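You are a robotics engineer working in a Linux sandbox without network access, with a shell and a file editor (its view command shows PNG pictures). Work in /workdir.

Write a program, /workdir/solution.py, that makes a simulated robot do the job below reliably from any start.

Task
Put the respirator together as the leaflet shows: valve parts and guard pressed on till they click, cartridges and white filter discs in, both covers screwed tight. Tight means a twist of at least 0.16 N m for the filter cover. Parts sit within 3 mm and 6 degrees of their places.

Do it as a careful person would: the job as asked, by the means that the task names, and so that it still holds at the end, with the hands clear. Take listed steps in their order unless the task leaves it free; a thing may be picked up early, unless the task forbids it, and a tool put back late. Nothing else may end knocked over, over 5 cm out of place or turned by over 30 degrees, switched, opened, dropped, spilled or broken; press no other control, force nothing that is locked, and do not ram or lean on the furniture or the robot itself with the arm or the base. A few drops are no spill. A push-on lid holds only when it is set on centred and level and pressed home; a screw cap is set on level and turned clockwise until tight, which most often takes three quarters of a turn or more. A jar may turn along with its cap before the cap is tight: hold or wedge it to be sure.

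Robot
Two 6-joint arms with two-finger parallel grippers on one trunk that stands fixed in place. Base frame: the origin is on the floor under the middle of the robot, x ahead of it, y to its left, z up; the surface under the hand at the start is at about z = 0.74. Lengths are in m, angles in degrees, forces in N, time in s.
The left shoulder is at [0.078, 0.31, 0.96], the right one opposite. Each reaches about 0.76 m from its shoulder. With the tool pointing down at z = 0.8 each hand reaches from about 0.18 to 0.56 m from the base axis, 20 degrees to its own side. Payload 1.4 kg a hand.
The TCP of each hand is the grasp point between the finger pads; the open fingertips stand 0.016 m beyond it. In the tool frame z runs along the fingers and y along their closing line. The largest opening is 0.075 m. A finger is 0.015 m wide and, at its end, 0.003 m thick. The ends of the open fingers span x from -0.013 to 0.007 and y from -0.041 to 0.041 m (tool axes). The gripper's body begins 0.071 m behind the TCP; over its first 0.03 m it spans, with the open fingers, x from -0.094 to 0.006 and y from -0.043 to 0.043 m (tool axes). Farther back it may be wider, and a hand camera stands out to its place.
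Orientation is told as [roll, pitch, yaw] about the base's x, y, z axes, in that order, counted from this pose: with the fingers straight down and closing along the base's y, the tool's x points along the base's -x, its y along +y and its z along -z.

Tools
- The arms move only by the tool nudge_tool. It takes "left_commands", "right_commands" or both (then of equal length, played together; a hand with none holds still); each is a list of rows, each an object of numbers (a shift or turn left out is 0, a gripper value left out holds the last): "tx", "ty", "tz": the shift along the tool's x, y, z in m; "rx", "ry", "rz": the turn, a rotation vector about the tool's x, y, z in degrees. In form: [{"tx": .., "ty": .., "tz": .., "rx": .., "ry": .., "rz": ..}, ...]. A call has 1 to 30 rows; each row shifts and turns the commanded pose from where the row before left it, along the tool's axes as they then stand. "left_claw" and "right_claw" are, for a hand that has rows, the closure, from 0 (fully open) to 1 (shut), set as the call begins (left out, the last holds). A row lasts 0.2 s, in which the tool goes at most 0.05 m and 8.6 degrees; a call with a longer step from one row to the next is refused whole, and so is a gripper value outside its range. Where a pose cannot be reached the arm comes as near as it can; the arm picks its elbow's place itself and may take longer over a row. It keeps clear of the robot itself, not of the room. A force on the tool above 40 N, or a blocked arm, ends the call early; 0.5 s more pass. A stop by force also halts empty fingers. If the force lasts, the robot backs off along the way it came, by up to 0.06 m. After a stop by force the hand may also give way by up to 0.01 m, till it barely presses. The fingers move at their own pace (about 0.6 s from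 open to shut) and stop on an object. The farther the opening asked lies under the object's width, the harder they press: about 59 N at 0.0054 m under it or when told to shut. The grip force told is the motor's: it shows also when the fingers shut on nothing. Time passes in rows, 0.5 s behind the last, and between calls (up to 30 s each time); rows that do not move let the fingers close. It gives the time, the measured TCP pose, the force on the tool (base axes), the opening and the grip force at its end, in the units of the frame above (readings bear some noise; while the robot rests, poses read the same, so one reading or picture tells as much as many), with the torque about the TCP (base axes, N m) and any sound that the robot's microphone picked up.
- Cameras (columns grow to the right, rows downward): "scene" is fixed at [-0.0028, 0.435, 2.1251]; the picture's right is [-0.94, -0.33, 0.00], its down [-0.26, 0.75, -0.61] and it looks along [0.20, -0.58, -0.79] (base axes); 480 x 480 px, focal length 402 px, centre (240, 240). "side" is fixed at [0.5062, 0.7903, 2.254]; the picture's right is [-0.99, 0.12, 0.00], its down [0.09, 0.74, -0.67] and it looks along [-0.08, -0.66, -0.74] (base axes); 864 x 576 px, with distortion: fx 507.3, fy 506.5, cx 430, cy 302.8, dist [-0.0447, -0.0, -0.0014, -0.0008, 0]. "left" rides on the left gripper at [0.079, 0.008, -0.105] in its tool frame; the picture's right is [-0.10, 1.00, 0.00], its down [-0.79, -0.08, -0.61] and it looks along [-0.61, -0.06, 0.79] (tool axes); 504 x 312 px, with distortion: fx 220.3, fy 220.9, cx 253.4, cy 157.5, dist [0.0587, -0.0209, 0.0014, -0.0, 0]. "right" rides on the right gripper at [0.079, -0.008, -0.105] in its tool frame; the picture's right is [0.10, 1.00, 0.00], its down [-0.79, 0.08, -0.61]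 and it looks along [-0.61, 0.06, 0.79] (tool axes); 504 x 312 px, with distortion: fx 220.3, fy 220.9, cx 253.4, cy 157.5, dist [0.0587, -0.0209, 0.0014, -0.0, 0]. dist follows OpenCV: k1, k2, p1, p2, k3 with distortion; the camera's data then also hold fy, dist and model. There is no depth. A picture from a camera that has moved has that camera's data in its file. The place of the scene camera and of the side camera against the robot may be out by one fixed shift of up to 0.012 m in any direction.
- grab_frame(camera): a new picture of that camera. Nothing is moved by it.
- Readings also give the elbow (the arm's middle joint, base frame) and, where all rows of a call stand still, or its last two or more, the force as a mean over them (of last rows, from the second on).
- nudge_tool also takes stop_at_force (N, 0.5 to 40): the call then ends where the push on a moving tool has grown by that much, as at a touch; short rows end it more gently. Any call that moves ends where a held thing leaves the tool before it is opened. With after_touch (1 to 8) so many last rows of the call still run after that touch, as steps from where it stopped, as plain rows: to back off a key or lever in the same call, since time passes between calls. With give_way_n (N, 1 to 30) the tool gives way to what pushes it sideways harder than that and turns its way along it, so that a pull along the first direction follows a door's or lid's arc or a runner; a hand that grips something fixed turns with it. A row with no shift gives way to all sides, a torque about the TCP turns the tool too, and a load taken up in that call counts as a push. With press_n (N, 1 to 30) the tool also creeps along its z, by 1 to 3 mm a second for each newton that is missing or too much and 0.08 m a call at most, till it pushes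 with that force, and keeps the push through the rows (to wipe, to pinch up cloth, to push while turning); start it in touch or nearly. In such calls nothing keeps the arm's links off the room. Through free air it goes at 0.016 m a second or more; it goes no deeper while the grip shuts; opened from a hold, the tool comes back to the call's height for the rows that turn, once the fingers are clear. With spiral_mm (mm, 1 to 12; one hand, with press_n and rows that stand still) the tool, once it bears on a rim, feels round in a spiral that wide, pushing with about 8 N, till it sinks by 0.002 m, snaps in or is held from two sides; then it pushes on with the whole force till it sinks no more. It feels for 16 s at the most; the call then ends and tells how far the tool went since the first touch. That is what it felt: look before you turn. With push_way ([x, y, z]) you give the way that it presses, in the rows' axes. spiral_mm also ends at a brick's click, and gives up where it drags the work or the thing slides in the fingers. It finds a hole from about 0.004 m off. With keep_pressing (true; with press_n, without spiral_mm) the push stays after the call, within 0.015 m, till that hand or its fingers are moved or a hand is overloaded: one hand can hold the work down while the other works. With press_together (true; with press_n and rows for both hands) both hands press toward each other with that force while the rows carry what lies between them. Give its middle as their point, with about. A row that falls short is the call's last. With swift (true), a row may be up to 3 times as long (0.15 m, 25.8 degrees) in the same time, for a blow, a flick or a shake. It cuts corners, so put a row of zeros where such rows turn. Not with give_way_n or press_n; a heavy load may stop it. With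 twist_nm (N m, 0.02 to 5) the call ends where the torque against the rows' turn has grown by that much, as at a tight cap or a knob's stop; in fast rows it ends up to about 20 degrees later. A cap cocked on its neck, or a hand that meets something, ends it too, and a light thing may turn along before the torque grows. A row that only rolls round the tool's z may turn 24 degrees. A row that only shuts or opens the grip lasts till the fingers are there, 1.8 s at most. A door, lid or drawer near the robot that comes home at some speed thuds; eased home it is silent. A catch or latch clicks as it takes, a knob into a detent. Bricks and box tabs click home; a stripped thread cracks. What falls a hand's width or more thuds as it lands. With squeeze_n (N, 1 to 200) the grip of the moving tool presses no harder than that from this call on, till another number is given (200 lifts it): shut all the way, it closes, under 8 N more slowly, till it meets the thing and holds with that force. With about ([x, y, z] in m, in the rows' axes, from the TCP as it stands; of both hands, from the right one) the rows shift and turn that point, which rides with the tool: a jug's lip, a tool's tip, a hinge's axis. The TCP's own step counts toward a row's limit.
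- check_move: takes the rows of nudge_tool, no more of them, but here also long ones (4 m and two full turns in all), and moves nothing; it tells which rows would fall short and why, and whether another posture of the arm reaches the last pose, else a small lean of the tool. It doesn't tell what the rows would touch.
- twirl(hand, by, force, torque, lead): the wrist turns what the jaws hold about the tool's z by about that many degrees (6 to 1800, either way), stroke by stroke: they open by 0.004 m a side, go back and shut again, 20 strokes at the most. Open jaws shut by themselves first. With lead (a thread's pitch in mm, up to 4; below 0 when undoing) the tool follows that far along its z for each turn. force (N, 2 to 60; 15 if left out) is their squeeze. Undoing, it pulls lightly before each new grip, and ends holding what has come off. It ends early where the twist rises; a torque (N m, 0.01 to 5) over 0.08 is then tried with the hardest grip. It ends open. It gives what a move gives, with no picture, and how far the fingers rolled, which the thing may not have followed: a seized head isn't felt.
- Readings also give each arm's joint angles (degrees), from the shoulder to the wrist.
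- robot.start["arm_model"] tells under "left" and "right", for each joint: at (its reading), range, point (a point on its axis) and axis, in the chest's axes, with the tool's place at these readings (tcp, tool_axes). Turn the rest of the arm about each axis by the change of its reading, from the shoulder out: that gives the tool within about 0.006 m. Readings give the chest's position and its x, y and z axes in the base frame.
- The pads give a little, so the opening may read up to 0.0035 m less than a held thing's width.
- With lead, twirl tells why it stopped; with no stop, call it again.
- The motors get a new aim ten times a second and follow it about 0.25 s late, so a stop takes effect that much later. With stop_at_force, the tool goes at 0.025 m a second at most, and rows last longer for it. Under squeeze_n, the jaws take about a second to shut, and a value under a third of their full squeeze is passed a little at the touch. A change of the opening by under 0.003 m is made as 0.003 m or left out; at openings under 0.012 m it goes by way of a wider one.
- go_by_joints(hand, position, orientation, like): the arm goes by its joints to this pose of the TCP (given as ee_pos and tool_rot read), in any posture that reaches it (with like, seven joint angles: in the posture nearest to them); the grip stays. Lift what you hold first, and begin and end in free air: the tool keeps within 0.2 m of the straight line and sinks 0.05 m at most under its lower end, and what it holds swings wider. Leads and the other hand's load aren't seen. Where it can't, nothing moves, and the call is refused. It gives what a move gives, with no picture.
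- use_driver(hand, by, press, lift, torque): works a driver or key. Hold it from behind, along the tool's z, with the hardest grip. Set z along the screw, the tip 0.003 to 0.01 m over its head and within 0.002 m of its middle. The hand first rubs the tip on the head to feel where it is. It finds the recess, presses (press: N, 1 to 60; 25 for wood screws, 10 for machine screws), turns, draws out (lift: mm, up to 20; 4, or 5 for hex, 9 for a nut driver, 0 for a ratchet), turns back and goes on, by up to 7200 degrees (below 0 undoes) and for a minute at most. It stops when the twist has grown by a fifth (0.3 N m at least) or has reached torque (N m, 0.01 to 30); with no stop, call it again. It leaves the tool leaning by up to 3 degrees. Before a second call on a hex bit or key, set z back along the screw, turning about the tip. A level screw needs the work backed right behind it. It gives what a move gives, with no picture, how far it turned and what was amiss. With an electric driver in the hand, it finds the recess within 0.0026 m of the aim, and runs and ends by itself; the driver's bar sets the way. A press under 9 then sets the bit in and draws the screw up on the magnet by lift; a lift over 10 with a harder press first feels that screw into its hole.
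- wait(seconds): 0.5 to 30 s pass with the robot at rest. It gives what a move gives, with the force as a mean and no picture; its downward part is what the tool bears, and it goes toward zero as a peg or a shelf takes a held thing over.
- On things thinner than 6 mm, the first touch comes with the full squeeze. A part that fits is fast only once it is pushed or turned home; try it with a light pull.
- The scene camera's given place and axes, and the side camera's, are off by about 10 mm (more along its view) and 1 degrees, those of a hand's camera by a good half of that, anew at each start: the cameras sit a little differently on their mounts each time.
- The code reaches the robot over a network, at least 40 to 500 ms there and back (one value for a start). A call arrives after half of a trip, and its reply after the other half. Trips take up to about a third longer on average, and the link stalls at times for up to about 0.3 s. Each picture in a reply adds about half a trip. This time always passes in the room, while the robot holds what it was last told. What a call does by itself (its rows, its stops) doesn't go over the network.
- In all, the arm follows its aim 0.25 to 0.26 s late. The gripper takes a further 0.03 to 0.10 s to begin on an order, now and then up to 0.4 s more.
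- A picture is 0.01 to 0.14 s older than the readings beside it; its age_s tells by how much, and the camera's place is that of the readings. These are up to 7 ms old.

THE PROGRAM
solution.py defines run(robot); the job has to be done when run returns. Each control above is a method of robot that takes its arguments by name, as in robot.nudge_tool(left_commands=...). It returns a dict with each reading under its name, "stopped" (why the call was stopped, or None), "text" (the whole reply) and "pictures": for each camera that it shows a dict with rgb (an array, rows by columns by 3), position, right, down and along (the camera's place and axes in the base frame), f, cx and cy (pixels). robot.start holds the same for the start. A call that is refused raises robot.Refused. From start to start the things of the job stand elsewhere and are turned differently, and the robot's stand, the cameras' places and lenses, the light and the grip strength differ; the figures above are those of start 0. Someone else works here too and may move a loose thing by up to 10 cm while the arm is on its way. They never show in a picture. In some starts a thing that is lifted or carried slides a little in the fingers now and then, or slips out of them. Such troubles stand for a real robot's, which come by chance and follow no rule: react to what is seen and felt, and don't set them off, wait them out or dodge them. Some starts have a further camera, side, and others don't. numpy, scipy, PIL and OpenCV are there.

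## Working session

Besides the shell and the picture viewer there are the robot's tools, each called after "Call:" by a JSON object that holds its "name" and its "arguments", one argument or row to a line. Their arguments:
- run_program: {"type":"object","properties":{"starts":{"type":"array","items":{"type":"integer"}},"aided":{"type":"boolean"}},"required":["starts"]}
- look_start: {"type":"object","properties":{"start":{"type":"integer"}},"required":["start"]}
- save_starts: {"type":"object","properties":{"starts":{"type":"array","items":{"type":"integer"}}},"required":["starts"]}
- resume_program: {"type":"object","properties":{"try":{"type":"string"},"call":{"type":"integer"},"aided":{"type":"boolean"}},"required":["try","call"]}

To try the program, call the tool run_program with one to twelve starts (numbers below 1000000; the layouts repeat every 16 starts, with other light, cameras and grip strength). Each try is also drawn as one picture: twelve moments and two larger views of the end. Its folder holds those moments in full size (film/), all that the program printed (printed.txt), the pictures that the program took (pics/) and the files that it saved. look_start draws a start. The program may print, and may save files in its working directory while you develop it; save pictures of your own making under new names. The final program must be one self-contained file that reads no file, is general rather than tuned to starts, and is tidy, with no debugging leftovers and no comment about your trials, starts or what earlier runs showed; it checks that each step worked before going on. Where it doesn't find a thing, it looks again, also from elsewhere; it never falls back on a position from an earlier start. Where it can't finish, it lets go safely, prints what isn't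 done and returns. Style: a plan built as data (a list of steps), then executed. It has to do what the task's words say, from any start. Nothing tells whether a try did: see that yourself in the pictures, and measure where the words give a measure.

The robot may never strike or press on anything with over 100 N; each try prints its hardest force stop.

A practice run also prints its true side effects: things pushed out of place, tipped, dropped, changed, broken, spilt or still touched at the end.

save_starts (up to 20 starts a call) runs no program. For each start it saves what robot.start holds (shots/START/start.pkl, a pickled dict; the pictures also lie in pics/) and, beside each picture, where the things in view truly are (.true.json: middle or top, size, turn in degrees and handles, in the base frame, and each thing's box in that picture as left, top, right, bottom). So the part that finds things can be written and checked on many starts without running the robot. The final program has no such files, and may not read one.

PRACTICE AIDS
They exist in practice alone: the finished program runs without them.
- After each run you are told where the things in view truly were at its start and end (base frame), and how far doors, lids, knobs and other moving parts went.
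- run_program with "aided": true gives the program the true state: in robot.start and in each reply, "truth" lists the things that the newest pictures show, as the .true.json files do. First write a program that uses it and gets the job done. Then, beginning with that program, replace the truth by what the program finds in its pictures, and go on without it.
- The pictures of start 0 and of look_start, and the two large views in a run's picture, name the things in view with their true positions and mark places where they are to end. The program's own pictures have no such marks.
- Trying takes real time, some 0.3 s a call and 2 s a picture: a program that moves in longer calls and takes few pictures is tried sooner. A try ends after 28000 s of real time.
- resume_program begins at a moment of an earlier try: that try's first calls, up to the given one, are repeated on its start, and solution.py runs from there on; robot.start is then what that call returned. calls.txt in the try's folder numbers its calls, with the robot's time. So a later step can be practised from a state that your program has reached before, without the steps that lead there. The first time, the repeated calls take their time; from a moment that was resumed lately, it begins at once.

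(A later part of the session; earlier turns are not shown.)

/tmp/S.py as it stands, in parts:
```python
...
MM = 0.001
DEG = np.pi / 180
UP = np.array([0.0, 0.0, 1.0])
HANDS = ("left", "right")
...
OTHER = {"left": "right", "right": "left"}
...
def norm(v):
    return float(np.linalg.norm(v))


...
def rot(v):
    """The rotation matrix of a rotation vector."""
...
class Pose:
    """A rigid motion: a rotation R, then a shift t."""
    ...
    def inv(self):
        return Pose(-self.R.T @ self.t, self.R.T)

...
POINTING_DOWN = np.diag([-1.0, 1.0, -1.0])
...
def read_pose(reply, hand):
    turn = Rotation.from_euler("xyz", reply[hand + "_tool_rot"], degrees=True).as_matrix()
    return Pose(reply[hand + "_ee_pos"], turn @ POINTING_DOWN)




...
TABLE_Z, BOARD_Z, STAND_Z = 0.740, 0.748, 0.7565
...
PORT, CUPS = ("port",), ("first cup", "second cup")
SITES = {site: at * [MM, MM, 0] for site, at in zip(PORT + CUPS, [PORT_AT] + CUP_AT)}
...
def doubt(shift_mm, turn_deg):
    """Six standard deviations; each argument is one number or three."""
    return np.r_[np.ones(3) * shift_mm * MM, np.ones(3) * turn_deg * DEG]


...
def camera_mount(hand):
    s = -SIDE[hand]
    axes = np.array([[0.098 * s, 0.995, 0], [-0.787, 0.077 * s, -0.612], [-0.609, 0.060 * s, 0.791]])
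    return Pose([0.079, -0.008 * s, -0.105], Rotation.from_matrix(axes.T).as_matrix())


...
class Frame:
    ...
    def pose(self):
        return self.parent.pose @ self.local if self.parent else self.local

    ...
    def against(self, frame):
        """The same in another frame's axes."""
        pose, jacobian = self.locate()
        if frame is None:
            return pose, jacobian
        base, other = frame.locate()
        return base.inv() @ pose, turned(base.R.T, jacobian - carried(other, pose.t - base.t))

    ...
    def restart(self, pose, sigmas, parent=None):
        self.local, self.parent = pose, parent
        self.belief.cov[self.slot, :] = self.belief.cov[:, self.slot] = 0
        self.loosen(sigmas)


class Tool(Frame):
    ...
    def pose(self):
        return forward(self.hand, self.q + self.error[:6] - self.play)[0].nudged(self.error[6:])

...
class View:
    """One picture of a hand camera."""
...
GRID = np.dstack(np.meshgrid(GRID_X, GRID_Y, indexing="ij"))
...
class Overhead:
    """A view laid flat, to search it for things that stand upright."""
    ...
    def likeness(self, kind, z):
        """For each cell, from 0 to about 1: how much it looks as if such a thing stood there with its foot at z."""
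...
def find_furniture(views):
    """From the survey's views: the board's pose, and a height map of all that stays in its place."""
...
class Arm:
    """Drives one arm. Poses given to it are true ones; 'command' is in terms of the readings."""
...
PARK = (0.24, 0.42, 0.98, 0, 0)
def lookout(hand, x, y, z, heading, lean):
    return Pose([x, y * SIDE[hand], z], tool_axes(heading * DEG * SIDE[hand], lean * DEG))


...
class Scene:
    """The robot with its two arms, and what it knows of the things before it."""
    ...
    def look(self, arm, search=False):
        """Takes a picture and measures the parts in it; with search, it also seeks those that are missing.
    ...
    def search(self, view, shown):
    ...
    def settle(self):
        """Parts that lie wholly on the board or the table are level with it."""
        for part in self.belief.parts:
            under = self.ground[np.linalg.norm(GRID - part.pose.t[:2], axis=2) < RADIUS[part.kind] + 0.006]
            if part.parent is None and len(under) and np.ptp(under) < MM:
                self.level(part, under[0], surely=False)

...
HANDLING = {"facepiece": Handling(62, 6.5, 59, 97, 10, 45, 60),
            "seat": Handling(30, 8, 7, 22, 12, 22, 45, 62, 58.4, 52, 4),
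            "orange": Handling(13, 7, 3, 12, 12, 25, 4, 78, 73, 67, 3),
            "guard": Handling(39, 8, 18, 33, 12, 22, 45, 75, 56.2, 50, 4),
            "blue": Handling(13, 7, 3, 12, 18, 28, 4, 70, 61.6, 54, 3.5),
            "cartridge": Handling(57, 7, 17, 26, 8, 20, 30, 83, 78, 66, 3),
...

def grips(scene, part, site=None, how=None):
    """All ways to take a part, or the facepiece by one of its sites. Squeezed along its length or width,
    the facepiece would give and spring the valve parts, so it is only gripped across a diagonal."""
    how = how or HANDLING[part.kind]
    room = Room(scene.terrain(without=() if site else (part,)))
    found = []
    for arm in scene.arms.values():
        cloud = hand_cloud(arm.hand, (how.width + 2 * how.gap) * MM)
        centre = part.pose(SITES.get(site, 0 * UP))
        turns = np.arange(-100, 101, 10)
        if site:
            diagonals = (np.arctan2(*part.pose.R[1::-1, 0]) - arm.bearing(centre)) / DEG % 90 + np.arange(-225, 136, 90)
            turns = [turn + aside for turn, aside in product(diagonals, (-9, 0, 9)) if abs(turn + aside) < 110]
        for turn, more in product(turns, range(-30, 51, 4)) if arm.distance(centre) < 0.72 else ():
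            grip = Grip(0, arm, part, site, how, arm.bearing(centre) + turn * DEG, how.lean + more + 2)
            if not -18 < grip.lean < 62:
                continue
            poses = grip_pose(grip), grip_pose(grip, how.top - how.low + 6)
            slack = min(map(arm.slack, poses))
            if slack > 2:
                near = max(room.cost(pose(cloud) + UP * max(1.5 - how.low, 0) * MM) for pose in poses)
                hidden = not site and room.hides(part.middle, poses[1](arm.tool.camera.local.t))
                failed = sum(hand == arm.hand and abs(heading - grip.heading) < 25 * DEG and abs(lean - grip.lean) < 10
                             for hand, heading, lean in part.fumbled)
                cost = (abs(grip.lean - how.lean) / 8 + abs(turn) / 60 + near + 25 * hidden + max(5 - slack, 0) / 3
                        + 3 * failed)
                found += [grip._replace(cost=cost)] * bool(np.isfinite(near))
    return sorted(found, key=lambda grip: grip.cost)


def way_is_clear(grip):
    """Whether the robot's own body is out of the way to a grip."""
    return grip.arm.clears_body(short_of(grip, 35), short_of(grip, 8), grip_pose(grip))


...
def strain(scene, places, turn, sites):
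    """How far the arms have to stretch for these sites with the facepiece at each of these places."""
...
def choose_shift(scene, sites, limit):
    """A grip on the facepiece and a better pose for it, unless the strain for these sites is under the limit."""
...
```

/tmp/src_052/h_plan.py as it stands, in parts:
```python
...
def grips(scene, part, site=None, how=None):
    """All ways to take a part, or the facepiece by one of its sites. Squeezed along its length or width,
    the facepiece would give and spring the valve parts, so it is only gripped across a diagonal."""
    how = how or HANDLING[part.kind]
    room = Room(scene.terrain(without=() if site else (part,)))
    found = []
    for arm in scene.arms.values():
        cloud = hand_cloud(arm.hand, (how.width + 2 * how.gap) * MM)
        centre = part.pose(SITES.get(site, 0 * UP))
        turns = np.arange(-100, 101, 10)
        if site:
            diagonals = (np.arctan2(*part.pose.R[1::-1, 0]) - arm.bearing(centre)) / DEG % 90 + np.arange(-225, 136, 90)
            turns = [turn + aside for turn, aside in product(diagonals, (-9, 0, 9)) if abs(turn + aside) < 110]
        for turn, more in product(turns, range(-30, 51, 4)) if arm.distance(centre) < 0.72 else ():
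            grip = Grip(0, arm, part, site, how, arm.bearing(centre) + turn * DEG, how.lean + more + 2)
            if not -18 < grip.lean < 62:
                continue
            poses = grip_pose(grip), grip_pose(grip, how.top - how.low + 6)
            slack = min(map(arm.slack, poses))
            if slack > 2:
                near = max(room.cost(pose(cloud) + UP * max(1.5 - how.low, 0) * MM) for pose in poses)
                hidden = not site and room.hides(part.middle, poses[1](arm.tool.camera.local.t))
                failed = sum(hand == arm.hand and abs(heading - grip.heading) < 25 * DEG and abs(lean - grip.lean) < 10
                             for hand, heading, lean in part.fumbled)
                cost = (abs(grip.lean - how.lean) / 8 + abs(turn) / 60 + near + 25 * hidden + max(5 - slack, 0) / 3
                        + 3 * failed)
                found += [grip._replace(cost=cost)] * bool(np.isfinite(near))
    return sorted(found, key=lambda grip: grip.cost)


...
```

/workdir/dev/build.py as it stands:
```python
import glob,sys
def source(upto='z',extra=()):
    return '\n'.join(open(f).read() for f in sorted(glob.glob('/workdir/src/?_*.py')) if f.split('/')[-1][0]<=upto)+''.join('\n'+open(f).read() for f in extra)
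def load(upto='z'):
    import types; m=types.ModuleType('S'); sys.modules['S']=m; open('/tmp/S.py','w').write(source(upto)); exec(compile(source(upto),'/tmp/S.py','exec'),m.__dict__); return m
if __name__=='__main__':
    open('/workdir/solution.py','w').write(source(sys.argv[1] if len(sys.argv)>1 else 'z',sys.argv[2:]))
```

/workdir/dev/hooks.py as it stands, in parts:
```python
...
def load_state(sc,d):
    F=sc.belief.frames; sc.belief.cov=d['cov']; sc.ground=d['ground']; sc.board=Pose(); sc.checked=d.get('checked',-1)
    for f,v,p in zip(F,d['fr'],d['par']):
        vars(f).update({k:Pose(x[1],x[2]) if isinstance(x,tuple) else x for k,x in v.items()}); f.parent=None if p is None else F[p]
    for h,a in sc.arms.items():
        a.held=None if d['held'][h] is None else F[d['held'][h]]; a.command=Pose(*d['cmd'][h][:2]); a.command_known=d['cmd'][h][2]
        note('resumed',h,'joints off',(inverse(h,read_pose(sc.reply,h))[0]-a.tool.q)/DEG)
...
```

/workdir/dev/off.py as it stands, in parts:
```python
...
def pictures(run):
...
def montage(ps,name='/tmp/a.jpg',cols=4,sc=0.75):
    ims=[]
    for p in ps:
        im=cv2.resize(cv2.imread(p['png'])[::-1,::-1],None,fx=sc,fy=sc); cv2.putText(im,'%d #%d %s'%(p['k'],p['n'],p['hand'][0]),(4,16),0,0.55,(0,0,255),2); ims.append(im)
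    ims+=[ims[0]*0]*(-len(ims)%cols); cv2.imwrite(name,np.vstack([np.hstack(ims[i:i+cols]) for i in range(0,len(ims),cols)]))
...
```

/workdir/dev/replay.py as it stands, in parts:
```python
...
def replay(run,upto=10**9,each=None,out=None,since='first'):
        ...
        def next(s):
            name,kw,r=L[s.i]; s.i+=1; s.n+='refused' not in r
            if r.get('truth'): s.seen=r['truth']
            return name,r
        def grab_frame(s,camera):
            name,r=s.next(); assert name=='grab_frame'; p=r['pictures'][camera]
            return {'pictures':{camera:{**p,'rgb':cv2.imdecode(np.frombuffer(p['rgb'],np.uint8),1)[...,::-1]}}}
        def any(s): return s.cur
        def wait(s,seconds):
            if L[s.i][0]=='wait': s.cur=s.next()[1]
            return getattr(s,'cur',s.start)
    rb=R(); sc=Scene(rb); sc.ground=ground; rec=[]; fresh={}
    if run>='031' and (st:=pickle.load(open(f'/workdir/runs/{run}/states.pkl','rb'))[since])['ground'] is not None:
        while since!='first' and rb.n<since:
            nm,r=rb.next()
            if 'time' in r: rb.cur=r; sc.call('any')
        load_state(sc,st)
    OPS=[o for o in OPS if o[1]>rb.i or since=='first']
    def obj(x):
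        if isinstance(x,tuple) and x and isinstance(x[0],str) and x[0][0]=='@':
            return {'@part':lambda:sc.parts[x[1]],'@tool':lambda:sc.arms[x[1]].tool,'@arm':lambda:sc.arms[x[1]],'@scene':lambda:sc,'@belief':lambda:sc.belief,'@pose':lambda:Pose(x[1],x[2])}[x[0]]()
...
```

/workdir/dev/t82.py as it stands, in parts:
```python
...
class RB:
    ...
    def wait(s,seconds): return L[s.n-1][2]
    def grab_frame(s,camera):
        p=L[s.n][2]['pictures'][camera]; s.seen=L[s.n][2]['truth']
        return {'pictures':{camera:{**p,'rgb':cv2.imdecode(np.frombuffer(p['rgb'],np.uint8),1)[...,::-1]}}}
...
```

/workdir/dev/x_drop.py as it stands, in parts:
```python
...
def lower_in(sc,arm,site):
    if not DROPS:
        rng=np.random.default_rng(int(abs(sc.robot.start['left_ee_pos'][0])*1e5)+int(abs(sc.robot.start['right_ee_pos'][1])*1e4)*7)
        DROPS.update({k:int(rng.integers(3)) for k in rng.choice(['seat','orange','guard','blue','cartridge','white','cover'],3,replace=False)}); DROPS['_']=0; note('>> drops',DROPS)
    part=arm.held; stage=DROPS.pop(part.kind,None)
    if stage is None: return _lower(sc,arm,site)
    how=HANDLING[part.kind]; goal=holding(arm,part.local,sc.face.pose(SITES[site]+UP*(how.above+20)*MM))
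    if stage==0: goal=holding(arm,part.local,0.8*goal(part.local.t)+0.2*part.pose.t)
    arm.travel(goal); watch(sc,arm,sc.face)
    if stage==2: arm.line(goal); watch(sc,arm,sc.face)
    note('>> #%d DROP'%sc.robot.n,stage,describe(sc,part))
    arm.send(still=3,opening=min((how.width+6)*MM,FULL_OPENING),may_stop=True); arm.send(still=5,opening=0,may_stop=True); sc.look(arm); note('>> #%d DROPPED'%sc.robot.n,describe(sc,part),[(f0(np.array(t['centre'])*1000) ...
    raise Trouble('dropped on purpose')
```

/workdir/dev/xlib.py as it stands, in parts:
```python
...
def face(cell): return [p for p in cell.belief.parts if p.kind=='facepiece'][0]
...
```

View /tmp/a.jpg

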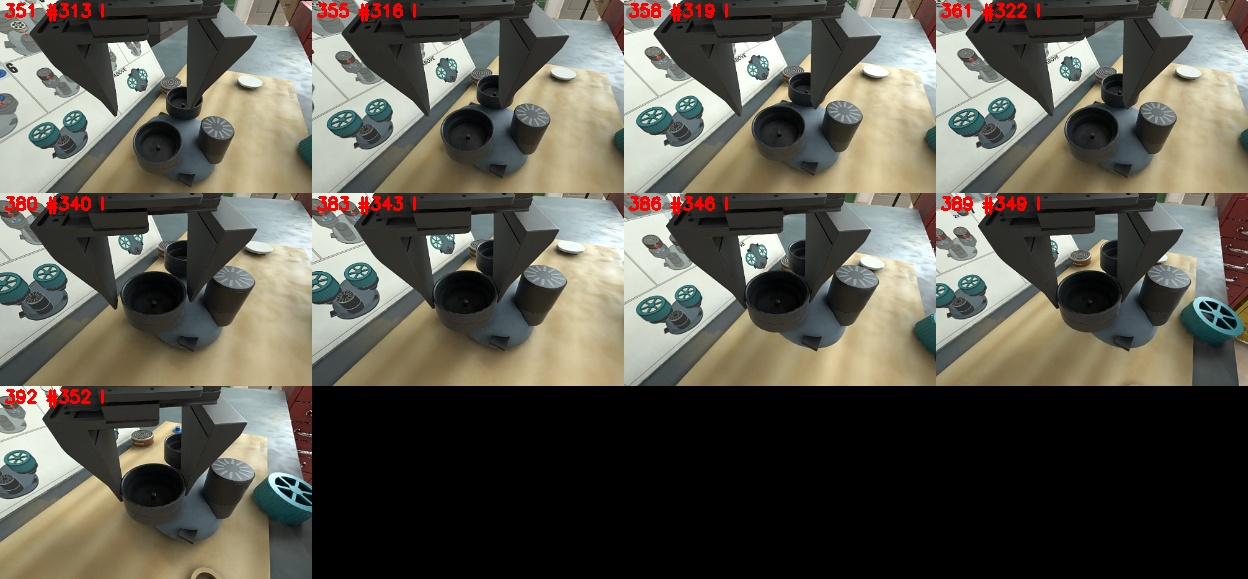

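```bash
cd /workdir && sed -n 338,346p runs/052_start83/calls.txt; cat > solution.py <<'E'
def run(robot):
    print(robot.start.get("heard"), robot.start["left_gripper_width"], robot.start["left_grip_force"])
    r = robot.wait(seconds=2)
    print(r.get("heard"), r["left_gripper_width"])
    robot.grab_frame(camera="left")
E
```

```text
338 385.5 s go_by_joints
339 386.6 s wait
340 386.7 s grab_frame
341 389.5 s nudge_tool
342 390.6 s wait
343 390.7 s grab_frame
344 393.3 s nudge_tool
345 394.4 s wait
346 394.5 s grab_frame
```

Call:
{"name": "resume_program", "arguments": {
  "try": "052_start83",
  "call": 341
}}

```text
start 83: the program ran to its end; ended at 392 s after 2 calls; force stops 0; side effects: mask face is still touched; picture: runs/053_start83/film.png
truly, at the start (base frame, m): respirator facepiece middle [0.469, 0.009, 0.787], turned -88.0 degrees; filter cartridge middle [0.579, 0.31, 0.758], turned 158.0 degrees; white filter disc middle [0.363, 0.271, 0.758], turned -88.0 degrees; filter cartridge middle [0.556, -0.144, 0.761], turned 72.0 degrees; white filter disc middle [0.378, -0.259, 0.758], turned -88.0 degrees; valve seat middle [0.341, 0.052, 0.759], turned -92.0 degrees; orange valve disc middle [0.32, 0.004, 0.754], turned -88.0 degrees; valve guard middle [0.358, -0.068, 0.765], turned 113.0 degrees; blue valve disc middle [0.278, 0.198, 0.754], turned -135.0 degrees; filter cover middle [0.341, 0.361, 0.761], turned -94.0 degrees; blue valve disc middle [0.509, -0.261, 0.754], turned -31.0 degrees; filter cover middle [0.258, -0.084, 0.762], turned 79.0 degrees; respirator board middle [0.42, 0.007, 0.748], turned -88.0 degrees
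truly, at the end (base frame, m): respirator facepiece middle [0.469, 0.009, 0.787], turned -88.0 degrees; filter cartridge middle [0.58, 0.31, 0.758], turned 158.0 degrees; white filter disc middle [0.363, 0.271, 0.758], turned -88.0 degrees; filter cartridge middle [0.556, -0.144, 0.761], turned 72.0 degrees; white filter disc middle [0.378, -0.259, 0.758], turned -88.0 degrees; valve seat middle [0.418, 0.007, 0.812], turned -91.0 degrees; orange valve disc middle [0.418, 0.007, 0.822], turned -78.0 degrees; valve guard middle [0.417, 0.007, 0.815], turned 125.0 degrees; blue valve disc middle [0.278, 0.198, 0.754], turned -135.0 degrees; filter cover middle [0.341, 0.361, 0.761], turned -94.0 degrees; blue valve disc middle [0.509, -0.261, 0.754], turned -31.0 degrees; filter cover middle [0.258, -0.084, 0.762], turned 79.0 degrees; respirator board middle [0.42, 0.007, 0.748], turned -88.0 degrees; respirator leaflet middle [0.707, 0.0, 0.873], turned -90.0 degrees
pop 0.0625 51.3
None 0.0625
```

```bash
cd /workdir && grep -l "pop" runs/*/log.txt | tr '\n' ' '; echo; cat > dev/t84.py <<'E'
import sys,glob,pickle,re,os; sys.path.insert(0,'/workdir/dev')
import build; S=build.load('z'); from S import *
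for d in sorted(glob.glob('/workdir/runs/0[2-5]*')):
    if not os.path.exists(d+'/log.pkl') or not os.path.exists(d+'/log.txt'): continue
    txt=open(d+'/log.txt').read()
    if not re.search(r'take \w+ facepiece',txt): continue
    L=[x for x in pickle.load(open(d+'/log.pkl','rb')) if 'refused' not in x[2]]
    truth=None; out=[]
    for i,(name,kw,r) in enumerate(L):
        if r.get('truth'): truth=r['truth']
        if kw.get('squeeze_n')==60 and truth:
            hand='left' if 'left_claw' in kw else 'right'
            f=[t for t in truth if 'facep' in t['name']]; seat=[t for t in truth if t['name'] in('valve seat','valve guard') and t['centre'][2]>0.8]
            if not f: continue
            p=read_pose(r,hand); a=(np.degrees(np.arctan2(p.R[1,1],p.R[0,1]))-f[0]['yaw'])%180
            heard=[str(x[2].get('heard')) for x in L[i:i+4] if x[2].get('heard')]
            out.append('%s%.0f w%.1f g%.0f%s%s'%(hand[0],a,1000*r[hand+'_gripper_width'],r[hand+'_grip_force'],' V'*bool(seat),' '+','.join(heard) if heard else ''))
    if out: print(d[-11:],' | '.join(out))
E
OMP_NUM_THREADS=1 timeout 550 python3 dev/t84.py
```

```text
runs/030_start16/log.txt runs/030_start18/log.txt runs/030_start21/log.txt runs/030_start22/log.txt runs/030_start23/log.txt runs/044_start42/log.txt 
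/029_start1 r38 w63.4 g50 V
/029_start4 l142 w63.0 g58 V
030_start16 r25 w62.0 g59 V pop, pop
030_start18 r5 w50.7 g51 V pop, pop | r134 w63.6 g52 V
030_start21 r52 w63.0 g51 V | r2 w49.1 g51 V pop, pop
030_start22 l26 w62.5 g52 V
030_start23 r46 w63.3 g59 | r38 w62.9 g59 V | l156 w63.3 g59 V | l176 w62.9 g60 V
037_start23 l147 w68.4 g59 V
039_start17 r32 w63.0 g50 V
039_start20 l142 w63.2 g58 V
039_start24 r136 w63.5 g59 V
039_start25 r46 w63.3 g54 V
039_start26 r43 w63.2 g54 | r133 w63.2 g54 V
039_start27 r43 w63.4 g56 V
039_start28 l125 w62.6 g59 | r40 w63.4 g59 V
039_start29 l134 w63.4 g55 | r48 w63.2 g54 V
039_start30 r148 w63.1 g50 | r129 w63.4 g50 V
039_start31 r37 w63.1 g56 | r37 w63.1 g56 V | r136 w63.4 g56 V
044_start33 r32 w63.0 g50 V
044_start36 r30 w63.0 g58 V
044_start40 r144 w62.9 g59 V
044_start41 r47 w63.3 g54 V
044_start42 r133 w63.3 g54 | l125 w62.7 g54 V
044_start43 r34 w63.0 g56 V | r52 w67.6 g56 V
044_start44 l125 w62.6 g59 | r138 w63.2 g60 V
044_start45 l135 w63.3 g54 | r39 w63.0 g54 V
044_start46 r139 w63.2 g50 | r128 w62.6 g50 V
044_start47 r37 w62.9 g56 | r46 w63.2 g56 V | r136 w63.2 g56 V
047_start50 r46 w63.3 g52 V | r146 w62.9 g52 V | r145 w63.0 g52 V | r137 w63.3 g52 V
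047_start53 r55 w62.8 g51 V
047_start56 r136 w63.1 g59 V
047_start57 r56 w62.7 g55 V
047_start58 r42 w63.3 g54 | r124 w62.9 g54 V
047_start59 r34 w63.2 g56 V
047_start60 l126 w62.6 g59 | r148 w62.9 g59 V | r39 w68.3 g59 V
047_start61 r38 w63.0 g54 | r56 w63.0 g53 V
047_start62 r130 w63.0 g51 | l39 w63.0 g50 V
047_start63 r37 w63.0 g56 | r55 w62.4 g56 V | r136 w63.3 g56 V
049_start53 r38 w63.2 g51 V
049_start64 r36 w63.0 g59 V | r144 w68.6 g59 V
049_start65 r33 w63.0 g50 V
049_start66 r37 w63.0 g52 V | r145 w63.0 g52 V
049_start67 r34 w62.9 g51 V
049_start68 r39 w63.3 g58 V
049_start70 r147 w63.0 g52 V
049_start72 r137 w63.4 g59 V
049_start73 l136 w63.2 g54 V
049_start74 r42 w63.3 g54 | r124 w62.8 g54 V
051_start32 r36 w62.9 g59 V
051_start37 r47 w63.2 g51 V
051_start75 r43 w63.2 g56 V
051_start76 r39 w62.9 g59 | r39 w63.1 g59 V
051_start77 l135 w63.4 g54
051_start78 l40 w63.2 g50 V | l39 w63.2 g50 V
051_start79 r36 w63.2 g56 | r36 w63.2 g56 V
```

```bash
cd /workdir && grep -n -B12 "pop" runs/044_start42/log.txt | grep -v trim | cut -c1-170 | head -30; echo ------; grep -n -B3 -A3 "pop" runs/030_start22/log.txt runs/030_start23/log.txt | cut -c1-190 | head -30
```

```text
225-     #414 relax F(-1.3 1.5 -0.4) Tz 0.01 moved(0.3 -0.1 1.2) yaw 0
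226-#417 put_down:1582 l face(375 -31 787) t0 y-69 err(3 -11 -5) t12 y-72 s47!,43!,52! F(-1 1 -2) w74.7
227->> #418 take left blue lean 18 turn -29 cost 6.8 t=657 real=702
228-#420 take:1547 l blue(355 95 756) t1 err(-2 -10 2) t0 s100 F(4 -3 2) w26.8
229-#422 take:1550 l blue(355 95 756) t1 err(-2 -10 2) t0 s100 F(0 -1 2) w26.8
230-#424 take:1550 l blue(355 95 756) t1 err(-2 -10 2) t0 s100 F(-1 -0 2) w26.8
232-#425 take_aim:1515 l blue(355 95 756) t1 err(-2 -10 2) t0 s100 F(-1 -0 2) w26.8
233-     line_up (1.3 0.7 -7.3) -> (-3.8 0.5 -8.3) 1
234-#427 take_aim:1515 l blue(355 95 756) t1 err(-2 -10 2) t0 s100 F(-3 1 1) w26.8
235-     sink (-3.6 -0.3 -9.2) -> (1.7 -0.6 1.0) 2
236:   #431 go_by_joints {'heard': 'pop'}
------
runs/030_start22/log.txt-170-     trim (1.1 0.2 -2.9) -> (0.6 0.7 -1.2) 2
runs/030_start22/log.txt-171-     trim (0.6 0.7 -4.2) -> (0.3 0.7 -3.5) 3
runs/030_start22/log.txt-172-     #292 relax F(-1.9 2.3 0.3) Tz 0.02 moved(-0.0 -0.1 1.0) yaw -0 w62.5 g52
runs/030_start22/log.txt:173:   #293 nudge_tool {'heard': 'pop'}
runs/030_start22/log.txt-174-#295 put_down:1461 l face(368 31 788) t1 y-112 err(-1 10 1) t0 y-114 s79 F(-0 1 -3) w74.5
runs/030_start22/log.txt-175->> #296 take left blue lean 18 turn 0 cost 6.1 t=436 real=600
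runs/030_start22/log.txt-176-#298 take:1421 l blue(504 168 753) t1 err(-5 14 -1) t0 s100 F(5 -3 2) w27.0
--
runs/030_start23/log.txt-264-     trim (-0.1 -0.8 -4.8) -> (0.4 0.2 1.5) 1
runs/030_start23/log.txt-265-#429 take:1426 l blue(299 27 747) t3 err(-3 -1 1) t0 s68 F(2 -2 0) w27.0
runs/030_start23/log.txt-266-     trim (0.5 0.5 -4.9) -> (0.7 0.5 -1.2) 1
runs/030_start23/log.txt:267:   #432 nudge_tool {'heard': 'pop'}
runs/030_start23/log.txt-268-     trim (0.8 0.8 -7.7) -> (-0.5 -0.8 -0.5) 2
runs/030_start23/log.txt-269-#433 take:1429 l blue(299 27 747) t3 err(-3 -1 1) t0 s64 F(-3 4 5) w27.0
runs/030_start23/log.txt-270-     #434 close_on F(-3.4 3.1 7.6) Tz 0.12 moved(0.3 4.0 1.7) yaw 1 w12.9 g6
```

```bash
cd /workdir && cat > dev/t85.py <<'E'
import sys,glob,pickle,re,os; sys.path.insert(0,'/workdir/dev')
from replay import *
import S as M
M.way_is_clear=lambda g:True; Arm.clears_body=lambda *a:True
src=open('/tmp/S.py').read(); g=src[src.index('def grips('):src.index('def way_is_clear')]
def variant(asides): exec(re.sub(r'product\(diagonals, \(.*?\)\)','product(diagonals, %r)'%(asides,),g),M.__dict__)
for d in sorted(glob.glob('/workdir/runs/04[79]_*'))[int(sys.argv[1])::2]:
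    txt=open(d+'/log.txt').read(); ST=pickle.load(open(d+'/states.pkl','rb')); L=[x for x in pickle.load(open(d+'/log.pkl','rb')) if 'refused' not in x[2]]
    out=[]
    for pat,sites in ((r'>> #(\d+) fit press the valve seat',PORT),(r'>> #(\d+) fit press a blue',CUPS)):
        n=int(re.search(pat,txt)[1])
        class R: start=next(x[2] for x in L[n::-1] if 'left_ee_pos' in x[2])
        sc=Scene(R); load_state(sc,ST[n]); sc.settle(); res=[]
        now=strain(sc,sc.face.pose.t[:2],sc.face.pose.R,sites)
        if now<0.468: continue
        for asides in ((-9,0,9),(-3,3)):
            variant(asides); s=M.choose_shift(sc,sites,0.468)
            res.append('none' if not s else '%.0f(%s l%d)'%(1000*strain(sc,s[1].t[:2],s[1].R,sites),s[0].arm.hand[0],s[0].lean))
        out.append('%s %.0f -> %s'%(sites[0][:4],1000*now,' / '.join(res)))
    print(d[-11:],' | '.join(out),flush=True)
E
(OMP_NUM_THREADS=1 timeout 550 python3 dev/t85.py 0 > /tmp/o0 2>&1 & sleep 3; OMP_NUM_THREADS=1 timeout 550 python3 dev/t85.py 1 > /tmp/o1 2>&1; wait); cat /tmp/o0 /tmp/o1 | sort
```

```text
047_start50 firs 620 -> 470(r l10) / 470(r l10)
047_start53 firs 545 -> 446(r l10) / 446(r l10)
047_start56 firs 679 -> 433(r l2) / 433(r l2)
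047_start57 firs 503 -> 449(l l10) / 449(l l10)
047_start58 port 540 -> 435(r l10) / 435(r l10) | firs 675 -> 468(r l14) / 468(r l10)
047_start59 firs 543 -> 439(r l14) / 439(r l10)
047_start60 port 506 -> 447(r l38) / 447(r l38) | firs 603 -> 490(r l22) / 490(r l22)
047_start61 port 531 -> 434(l l14) / 434(l l14) | firs 526 -> 435(r l10) / 435(r l10)
047_start62 port 468 -> 433(l l14) / 433(l l14) | firs 673 -> 434(r l10) / 434(r l10)
047_start63 port 474 -> 436(r l34) / 436(r l34) | firs 668 -> 517(r l18) / 517(r l18)
049_start53 firs 545 -> 446(r l10) / 446(r l10)
049_start64 firs 568 -> 458(r l14) / 458(r l18)
049_start65 firs 573 -> 433(r l10) / 433(r l10)
049_start66 firs 617 -> 478(r l10) / 478(r l10)
049_start67 firs 495 -> 435(l l10) / 435(l l10)
049_start68 firs 525 -> 435(l l14) / 435(l l14)
049_start70 firs 663 -> 435(l l10) / 435(l l10)
049_start72 firs 678 -> 433(r l18) / 433(r l22)
049_start73 firs 501 -> 449(r l10) / 449(r l2)
049_start74 port 538 -> 435(r l10) / 435(r l10) | firs 671 -> 467(r l10) / 475(r l6)
```

```bash
cd /workdir && sed -i 's/product(diagonals, (-9, 0, 9))/product(diagonals, (-2, 2))/' src/h_plan.py && cat >> dev/off.py <<'E'
def reply_for(tools,openings):
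    r={'stopped':None}
    for h,p in tools.items():
        r[h+'_ee_pos']=p.t; r[h+'_tool_rot']=Rotation.from_matrix(p.R@POINTING_DOWN).as_euler('xyz',degrees=True); r[h+'_gripper_width']=openings[h]
    return r
class Fake:
    def __init__(s): s.start=s.cur=reply_for({h:lookout(h,*PARK) for h in HANDS},dict.fromkeys(HANDS,0.075))
    def wait(s,seconds): return s.cur
    def grab_frame(s,camera): return {'pictures':{camera:{**s.p['data'],'rgb':cv2.imread(s.p['png'])[...,::-1]}}}
    def at(s,p,opening):
        s.p=p; s.cur=reply_for({p['hand']:p['tool'],OTHER[p['hand']]:lookout(OTHER[p['hand']],*PARK)},{p['hand']:opening,OTHER[p['hand']]:0.075})
def dark_gap(p):
    im=cv2.imread(p['png']).mean(2); return 0.0 if im[250:290,245:275].mean()<im[250:290,60:100].mean()*0.0+ (np.percentile(im[280:305,150:350],50)*1.5) else 0.075
E
OMP_NUM_THREADS=1 python3 - <<'E'
import sys; sys.path.insert(0,'dev')
from off import *
P=pictures('052_start82')
sel=[]
for i,p in enumerate(P[:60]):
    cam=p['tool']@camera_mount(p['hand']); x=cam.inv()([0.3,0.007,0.76]); u=x[:2]/x[2]*220+[253,157]
    if x[2]>0 and 10<u[0]<494 and 10<u[1]<300: sel.append(p); print(i,p['n'],p['hand'],(p['tool'].t*1000).round(),u.round(),end='; ')
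montage(sel[:9],cols=3,sc=0.85)
E
```

```text
0 6 left [241. 299. 942.] [ 61. 126.]; 1 9 left [234. 105. 957.] [189. 120.]; 2 12 left [355.  49. 954.] [197.  16.]; 7 28 right [ 242. -299.  943.] [452. 126.]; 8 31 right [234. -96. 952.] [312. 117.]; 15 52 right [ 452. -292.  933.] [463. 147.]; 16 56 left [237. 301. 940.] [ 56. 125.]; 17 59 left [239. 103. 947.] [189. 115.]; 20 69 right [ 250. -296.  942.] [448. 122.]; 23 78 right [242. -88. 955.] [305. 107.]; 33 111 left [269. 174. 926.] [126. 105.]; 38 127 right [ 277. -158.  934.] [368.  95.]; 46 152 left [219. 254. 918.] [ 84. 141.]; 47 155 left [220.  53. 927.] [224. 131.]; 51 168 right [ 229. -243.  920.] [412. 137.]; 53 174 right [220. -35. 931.] [268. 124.]; 
```

View /tmp/a.jpg

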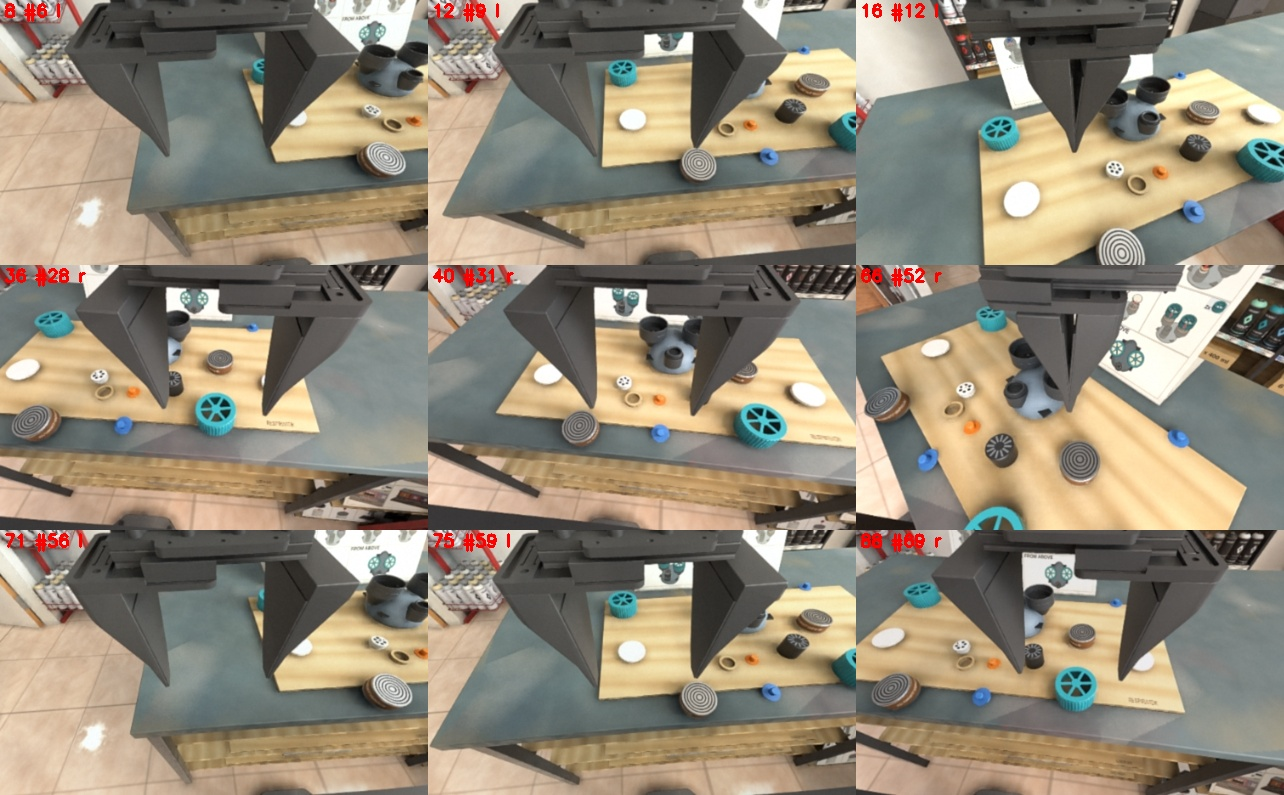

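```bash
cd /workdir && cat > dev/t86.py <<'E'
import sys; sys.path.insert(0,'/workdir/dev')
from off import *
import S as M
run=sys.argv[1]; N=int(sys.argv[2]); spot=np.array(eval(sys.argv[3])); kind=sys.argv[4]
P=pictures(run); rb=Fake(); sc=Scene(rb)
_m=View.measure; LOGS=[]
def m(v,part,*a,**k):
    p0=part.pose.t.copy(); r=_m(v,part,*a,**k)
    if part.kind==kind and norm((p0-spot)[:2])<0.05: LOGS.append('%s%s'%('-' if r is None else '%d/%d'%(100*v.found[part].mean(),len(v.found[part])),'+' if r else ''))
    return r
View.measure=m
for i,p in enumerate(P[:N]):
    rb.at(p,0.075*(p['tool'].t[0]<0.3)); LOGS.clear(); sc.look(sc.arms[p['hand']],search=True)
    sco=Overhead(sc.view).likeness(kind,BOARD_Z-0.001); near=np.linalg.norm(GRID-spot[:2],axis=2)<0.04
    print(i,p['hand'][0],'like %.2f'%np.nanmax(np.nan_to_num(sco[near])),' '.join(LOGS),'|',' '.join('%s%d/%d'%(q.kind[:2],q.seen,q.missed) for q in sc.parts if q.kind==kind))
E
OMP_NUM_THREADS=1 python3 dev/t86.py 052_start82 24 "(0.3,0.007,0.75)" cartridge
```

```text
0 l like 1.17 53/69 50/70 47/70 44/69 49/77 88/70+ | ca1/0 ca0/0
1 l like 1.31 94/235+ | ca2/0 ca0/0
2 l like 1.06 95/222+ | ca3/0 ca0/0
3 l like 0.00 - - | ca3/0 ca0/0
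4 l like 0.00 - - | ca3/0 ca0/0
5 l like 0.00 - - | ca3/0 ca0/0
6 l like 0.00 - - | ca3/0 ca0/0
7 r like 1.24 87/70+ | ca4/0 ca1/0
8 r like 1.32 96/258+ | ca5/0 ca2/0
9 r like 1.06 96/224+ | ca6/0 ca3/0
10 r like 0.00 - - | ca6/0 ca3/0
11 r like 0.00 - - | ca6/0 ca3/0
12 r like 0.00 - - | ca6/0 ca4/0
13 r like 0.00 - - | ca6/0 ca5/0
14 r like 0.00 - - | ca6/0 ca6/0
15 r like 0.98 58/72+ | ca7/0 ca7/0
16 l like 1.23 95/72+ | ca8/0 ca7/0
17 l like 1.35 95/259+ | ca9/0 ca8/0
18 r like 0.00 - - | ca9/0 ca9/0
19 r like 0.00 - - | ca9/0 ca10/0
20 r like 1.23 81/72+ | ca10/0 ca11/0
21 r like 0.00 - - | ca10/0 ca12/0
22 r like 0.00 - - | ca10/0 ca12/0
23 r like 1.33 97/263+ | ca11/0 ca13/0
```

```bash
cd /workdir && cat > dev/t87.py <<'E'
import sys; sys.path.insert(0,'/workdir/dev')
from off import *
import S as M
run=sys.argv[1]; N=int(sys.argv[2]); spot=np.array(eval(sys.argv[3])); block=int(sys.argv[4])
P=pictures(run); rb=Fake(); sc=Scene(rb)
_m=View.measure; LOGS=[]
def m(v,part,*a,**k):
    p0=part.pose.t.copy()
    if part.kind=='cartridge' and i<block: return None
    r=_m(v,part,*a,**k)
    if norm((p0-spot)[:2])<0.05: LOGS.append('%s:%s%s'%(part.kind[:2],'-' if r is None else '%d/%d'%(100*v.found[part].mean(),len(v.found[part])),'+' if r else ''))
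    return r
View.measure=m
for i,p in enumerate(P[:N]):
    rb.at(p,0.075*(p['tool'].t[0]<0.3)); LOGS.clear(); sc.look(sc.arms[p['hand']],search=True)
    print(i,p['hand'][0],' '.join(LOGS),'|',' '.join('%s%d/%d(%d,%d,%d)'%(q.kind[:2],q.seen,q.missed,*q.pose.t*1000) for q in sc.parts if q.kind in('cartridge','white')))
E
OMP_NUM_THREADS=1 python3 dev/t87.py 052_start82 18 "(0.3,0.007,0.75)" 1
```

```text
0 l wh:97/43+ | ca0/0(0,0,0) ca0/0(0,0,0) wh1/0(310,0,756) wh0/0(0,0,0)
1 l wh:53/39 wh:97/39+ | ca0/0(0,0,0) ca0/0(0,0,0) wh2/0(300,2,759) wh1/0(421,111,752)
2 l wh:100/35+ | ca0/0(0,0,0) ca0/0(0,0,0) wh3/0(303,4,763) wh2/0(425,112,752)
3 l wh:- wh:- | ca0/0(0,0,0) ca0/0(0,0,0) wh3/0(303,6,765) wh2/0(425,114,753)
4 l wh:- wh:- | ca0/0(0,0,0) ca0/0(0,0,0) wh3/0(301,7,766) wh2/0(423,116,754)
5 l wh:- wh:- | ca0/0(0,0,0) ca0/0(0,0,0) wh3/0(302,6,766) wh3/0(423,115,755)
6 l wh:- wh:- | ca0/0(0,0,0) ca0/0(0,0,0) wh3/0(301,7,766) wh4/0(423,115,755)
7 r wh:95/44+ | ca0/0(0,0,0) ca0/0(0,0,0) wh4/0(300,6,766) wh5/0(422,114,755)
8 r wh:91/45+ | ca0/0(0,0,0) ca0/0(0,0,0) wh5/0(294,4,768) wh6/0(418,110,757)
9 r wh:100/35+ | ca1/0(465,-308,742) ca0/0(0,0,0) wh6/0(294,4,769) wh7/0(418,110,757)
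10 r wh:- wh:- | ca1/0(465,-308,742) ca0/0(0,0,0) wh6/0(295,4,768) wh8/0(418,110,757)
11 r wh:- wh:- | ca1/0(463,-309,742) ca0/0(0,0,0) wh6/0(294,3,769) wh8/0(418,109,757)
12 r wh:- wh:- | ca2/0(459,-304,747) ca0/0(0,0,0) wh6/0(294,3,770) wh8/0(418,109,758)
13 r wh:- wh:- | ca3/0(458,-304,747) ca0/0(0,0,0) wh6/0(293,3,770) wh8/0(417,108,758)
14 r wh:- wh:- | ca4/0(458,-304,747) ca0/0(0,0,0) wh6/0(293,3,770) wh8/0(417,108,758)
15 r wh:76/43+ | ca5/0(458,-304,748) ca0/0(0,0,0) wh7/0(293,3,770) wh9/0(417,108,758)
16 l wh:100/44+ | ca5/0(458,-304,748) ca0/0(0,0,0) wh8/0(293,3,770) wh10/0(417,108,758)
17 l wh:100/43+ | ca5/1(458,-304,748) ca0/0(0,0,0) wh9/0(293,3,770) wh11/0(417,108,758)
```

```bash
cd /workdir && OMP_NUM_THREADS=1 python3 dev/off.py 052_start93; OMP_NUM_THREADS=1 python3 - <<'E'
import sys; sys.path.insert(0,'dev')
from off import *
P=pictures('052_start93')
low=[i for i,p in enumerate(P) if p['tool'].t[2]<0.875]; i0=low[-1]; print(i0,len(P))
for i in range(i0-3,i0+9): p=P[i]; print(i,p['n'],p['hand'],(p['tool'].t*1000).round(),end='; ')
montage(P[i0-3:i0+6],cols=3,sc=0.85)
E
```

```text
99#75l(487,59,873)23 140#112l(423,-82,868)19 169#137r(379,98,830)16 209#174r(500,-117,864)17 272#232r(389,3,818)16 306#264r(500,-119,870)17 375#329r(354,-75,837)15 411#364r(496,-121,865)14 502#451r(430,-81,874)15 538#486r(364,-7,836)12 557#505r(306,-174,814)22 594#540r(381,-104,864)27 663#607l(424,150,814)22 697#640l(362,-20,862)26 780#721r(568,-137,825)15 814#754r(378,-106,871)15 859#798l(549,175,830)12 891#830l(365,-20,872)12 933#871r(398,-247,814)14
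196 658
193 879 right [ 401. -248.  786.]; 194 884 right [ 396. -249.  774.]; 195 887 right [ 398. -249.  774.]; 196 890 right [ 398. -249.  830.]; 197 894 right [ 379. -105.  910.]; 198 901 right [ 409. -217.  932.]; 199 904 right [359. -72. 931.]; 200 907 right [ 411. -215.  935.]; 201 910 right [ 379. -315.  945.]; 202 913 right [362. -75. 932.]; 203 916 right [ 250. -303.  944.]; 204 919 right [468. -99. 943.]; 
```

View /tmp/a.jpg

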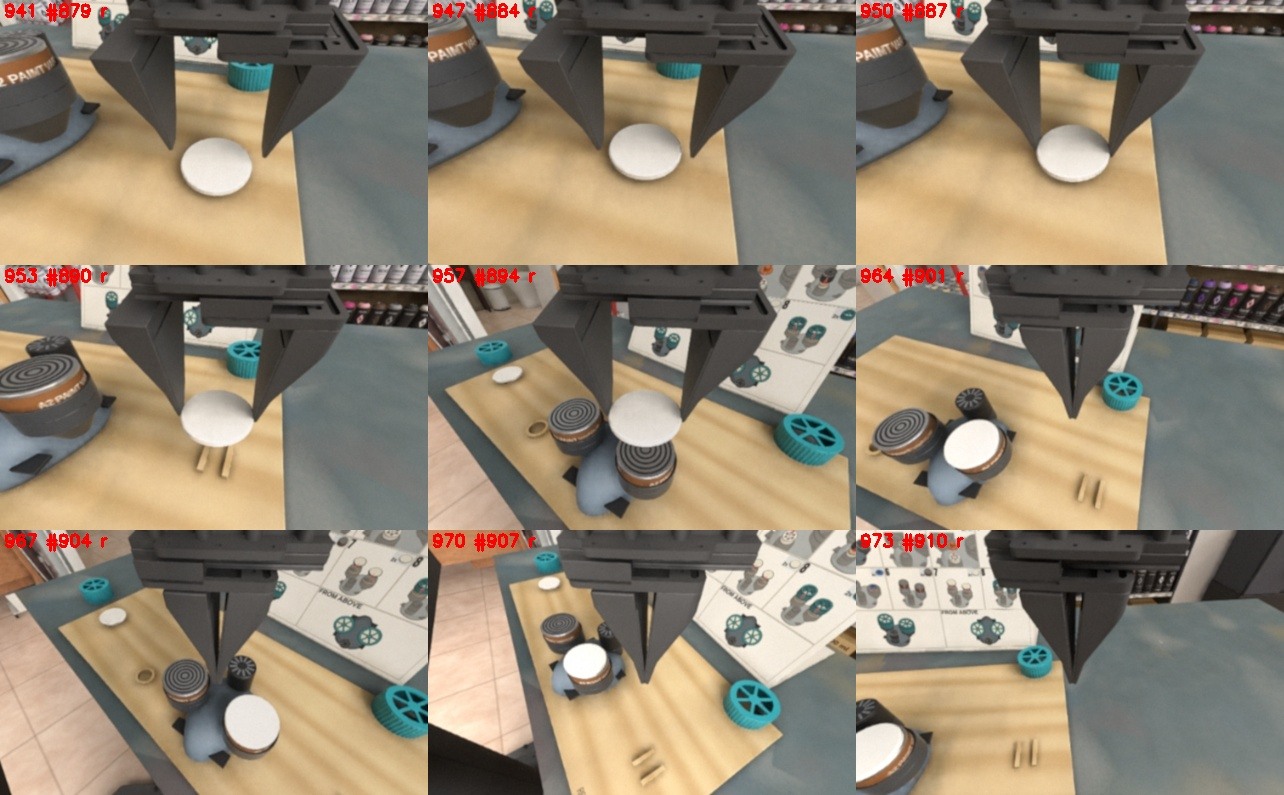

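```bash
cd /workdir && cat > dev/t88.py <<'E'
import sys; sys.path.insert(0,'/workdir/dev')
from off import *
import S as M
P=pictures('052_start93'); rb=Fake(); sc=Scene(rb); views=[]
for p in P[:14]: rb.at(p,0.075*(p['tool'].t[0]<0.3)); sc.look(sc.arms[p['hand']],search=True); views.append(sc.view)
sc.board,sc.ground=find_furniture(views); sc.settle()
f=sc.face; f.restart(Pose([0.385,-0.061,BOARD_Z],rot(UP*98*DEG)),doubt((15,15,0.4),(0.3,0.3,4)))
K=lambda k:[p for p in sc.parts if p.kind==k]
for p,site in zip(K('seat')+K('orange')+K('guard')+K('blue')+K('cartridge'),PORT*3+CUPS*2):
    p.restart(Pose(SITES[site]+UP*HANDLING[p.kind].seated*MM),doubt(0,0),f); p.site=site; p.firm=True; p.seen=5
w=min(K('white'),key=lambda p:p.pose.t[1]); w.seen=0; w.restart(Pose([*eval(sys.argv[1])]),doubt(3,3))
_m=View.measure; LOGS=[]
def m(v,part,*a,**k):
    p0=part.pose.t.copy(); r=_m(v,part,*a,**k)
    if part is w or part is f: LOGS.append('%s%s:%s%s'%(part.kind[:2],'^'*int(p0[2]>0.8),'-' if r is None else '%d/%d'%(100*v.found[part].mean(),len(v.found[part])),'+' if r else ''))
    return r
View.measure=m
for i,p in list(enumerate(P))[198:198+int(sys.argv[2])]:
    rb.at(p,0.075*(p['tool'].t[0]<0.3)); LOGS.clear(); sc.look(sc.arms[p['hand']],search=True)
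    print(i,p['hand'][0],' '.join(LOGS),'|','wh%d/%d'%(w.seen,w.missed),(w.against(f)[0].t*1000).round(1))
E
OMP_NUM_THREADS=1 python3 dev/t88.py "(0.385,-0.11,0.88)" 10
```

```text
198 r fa:54/697 fa:54/697 fa:39/488 wh^:98/51+ | wh1/0 [-42.9  18.3  96. ]
199 r fa:87/455+ wh^:100/64+ | wh2/0 [-47.9  11.8  93.2]
200 r fa:69/193+ wh^:100/32+ | wh3/0 [-47.8  12.1  94.2]
201 r fa:79/101+ wh^:100/12+ | wh4/0 [-47.8  12.2  94.1]
202 r fa:77/285+ wh^:100/49+ | wh5/0 [-47.7  12.4  94.1]
203 r fa:67/152+ wh^:100/17+ | wh6/0 [-47.7  12.3  94. ]
204 r fa:100/54+ wh^:- wh^:- | wh6/0 [-47.7  12.3  94. ]
205 r fa:78/160+ wh^:100/27+ | wh7/0 [-47.6  12.3  93.9]
206 r fa:87/478+ wh^:100/59+ | wh8/0 [-47.7  12.4  93.9]
207 r fa:- wh^:- fa:- wh^:- | wh8/0 [-47.7  12.4  93.9]
```

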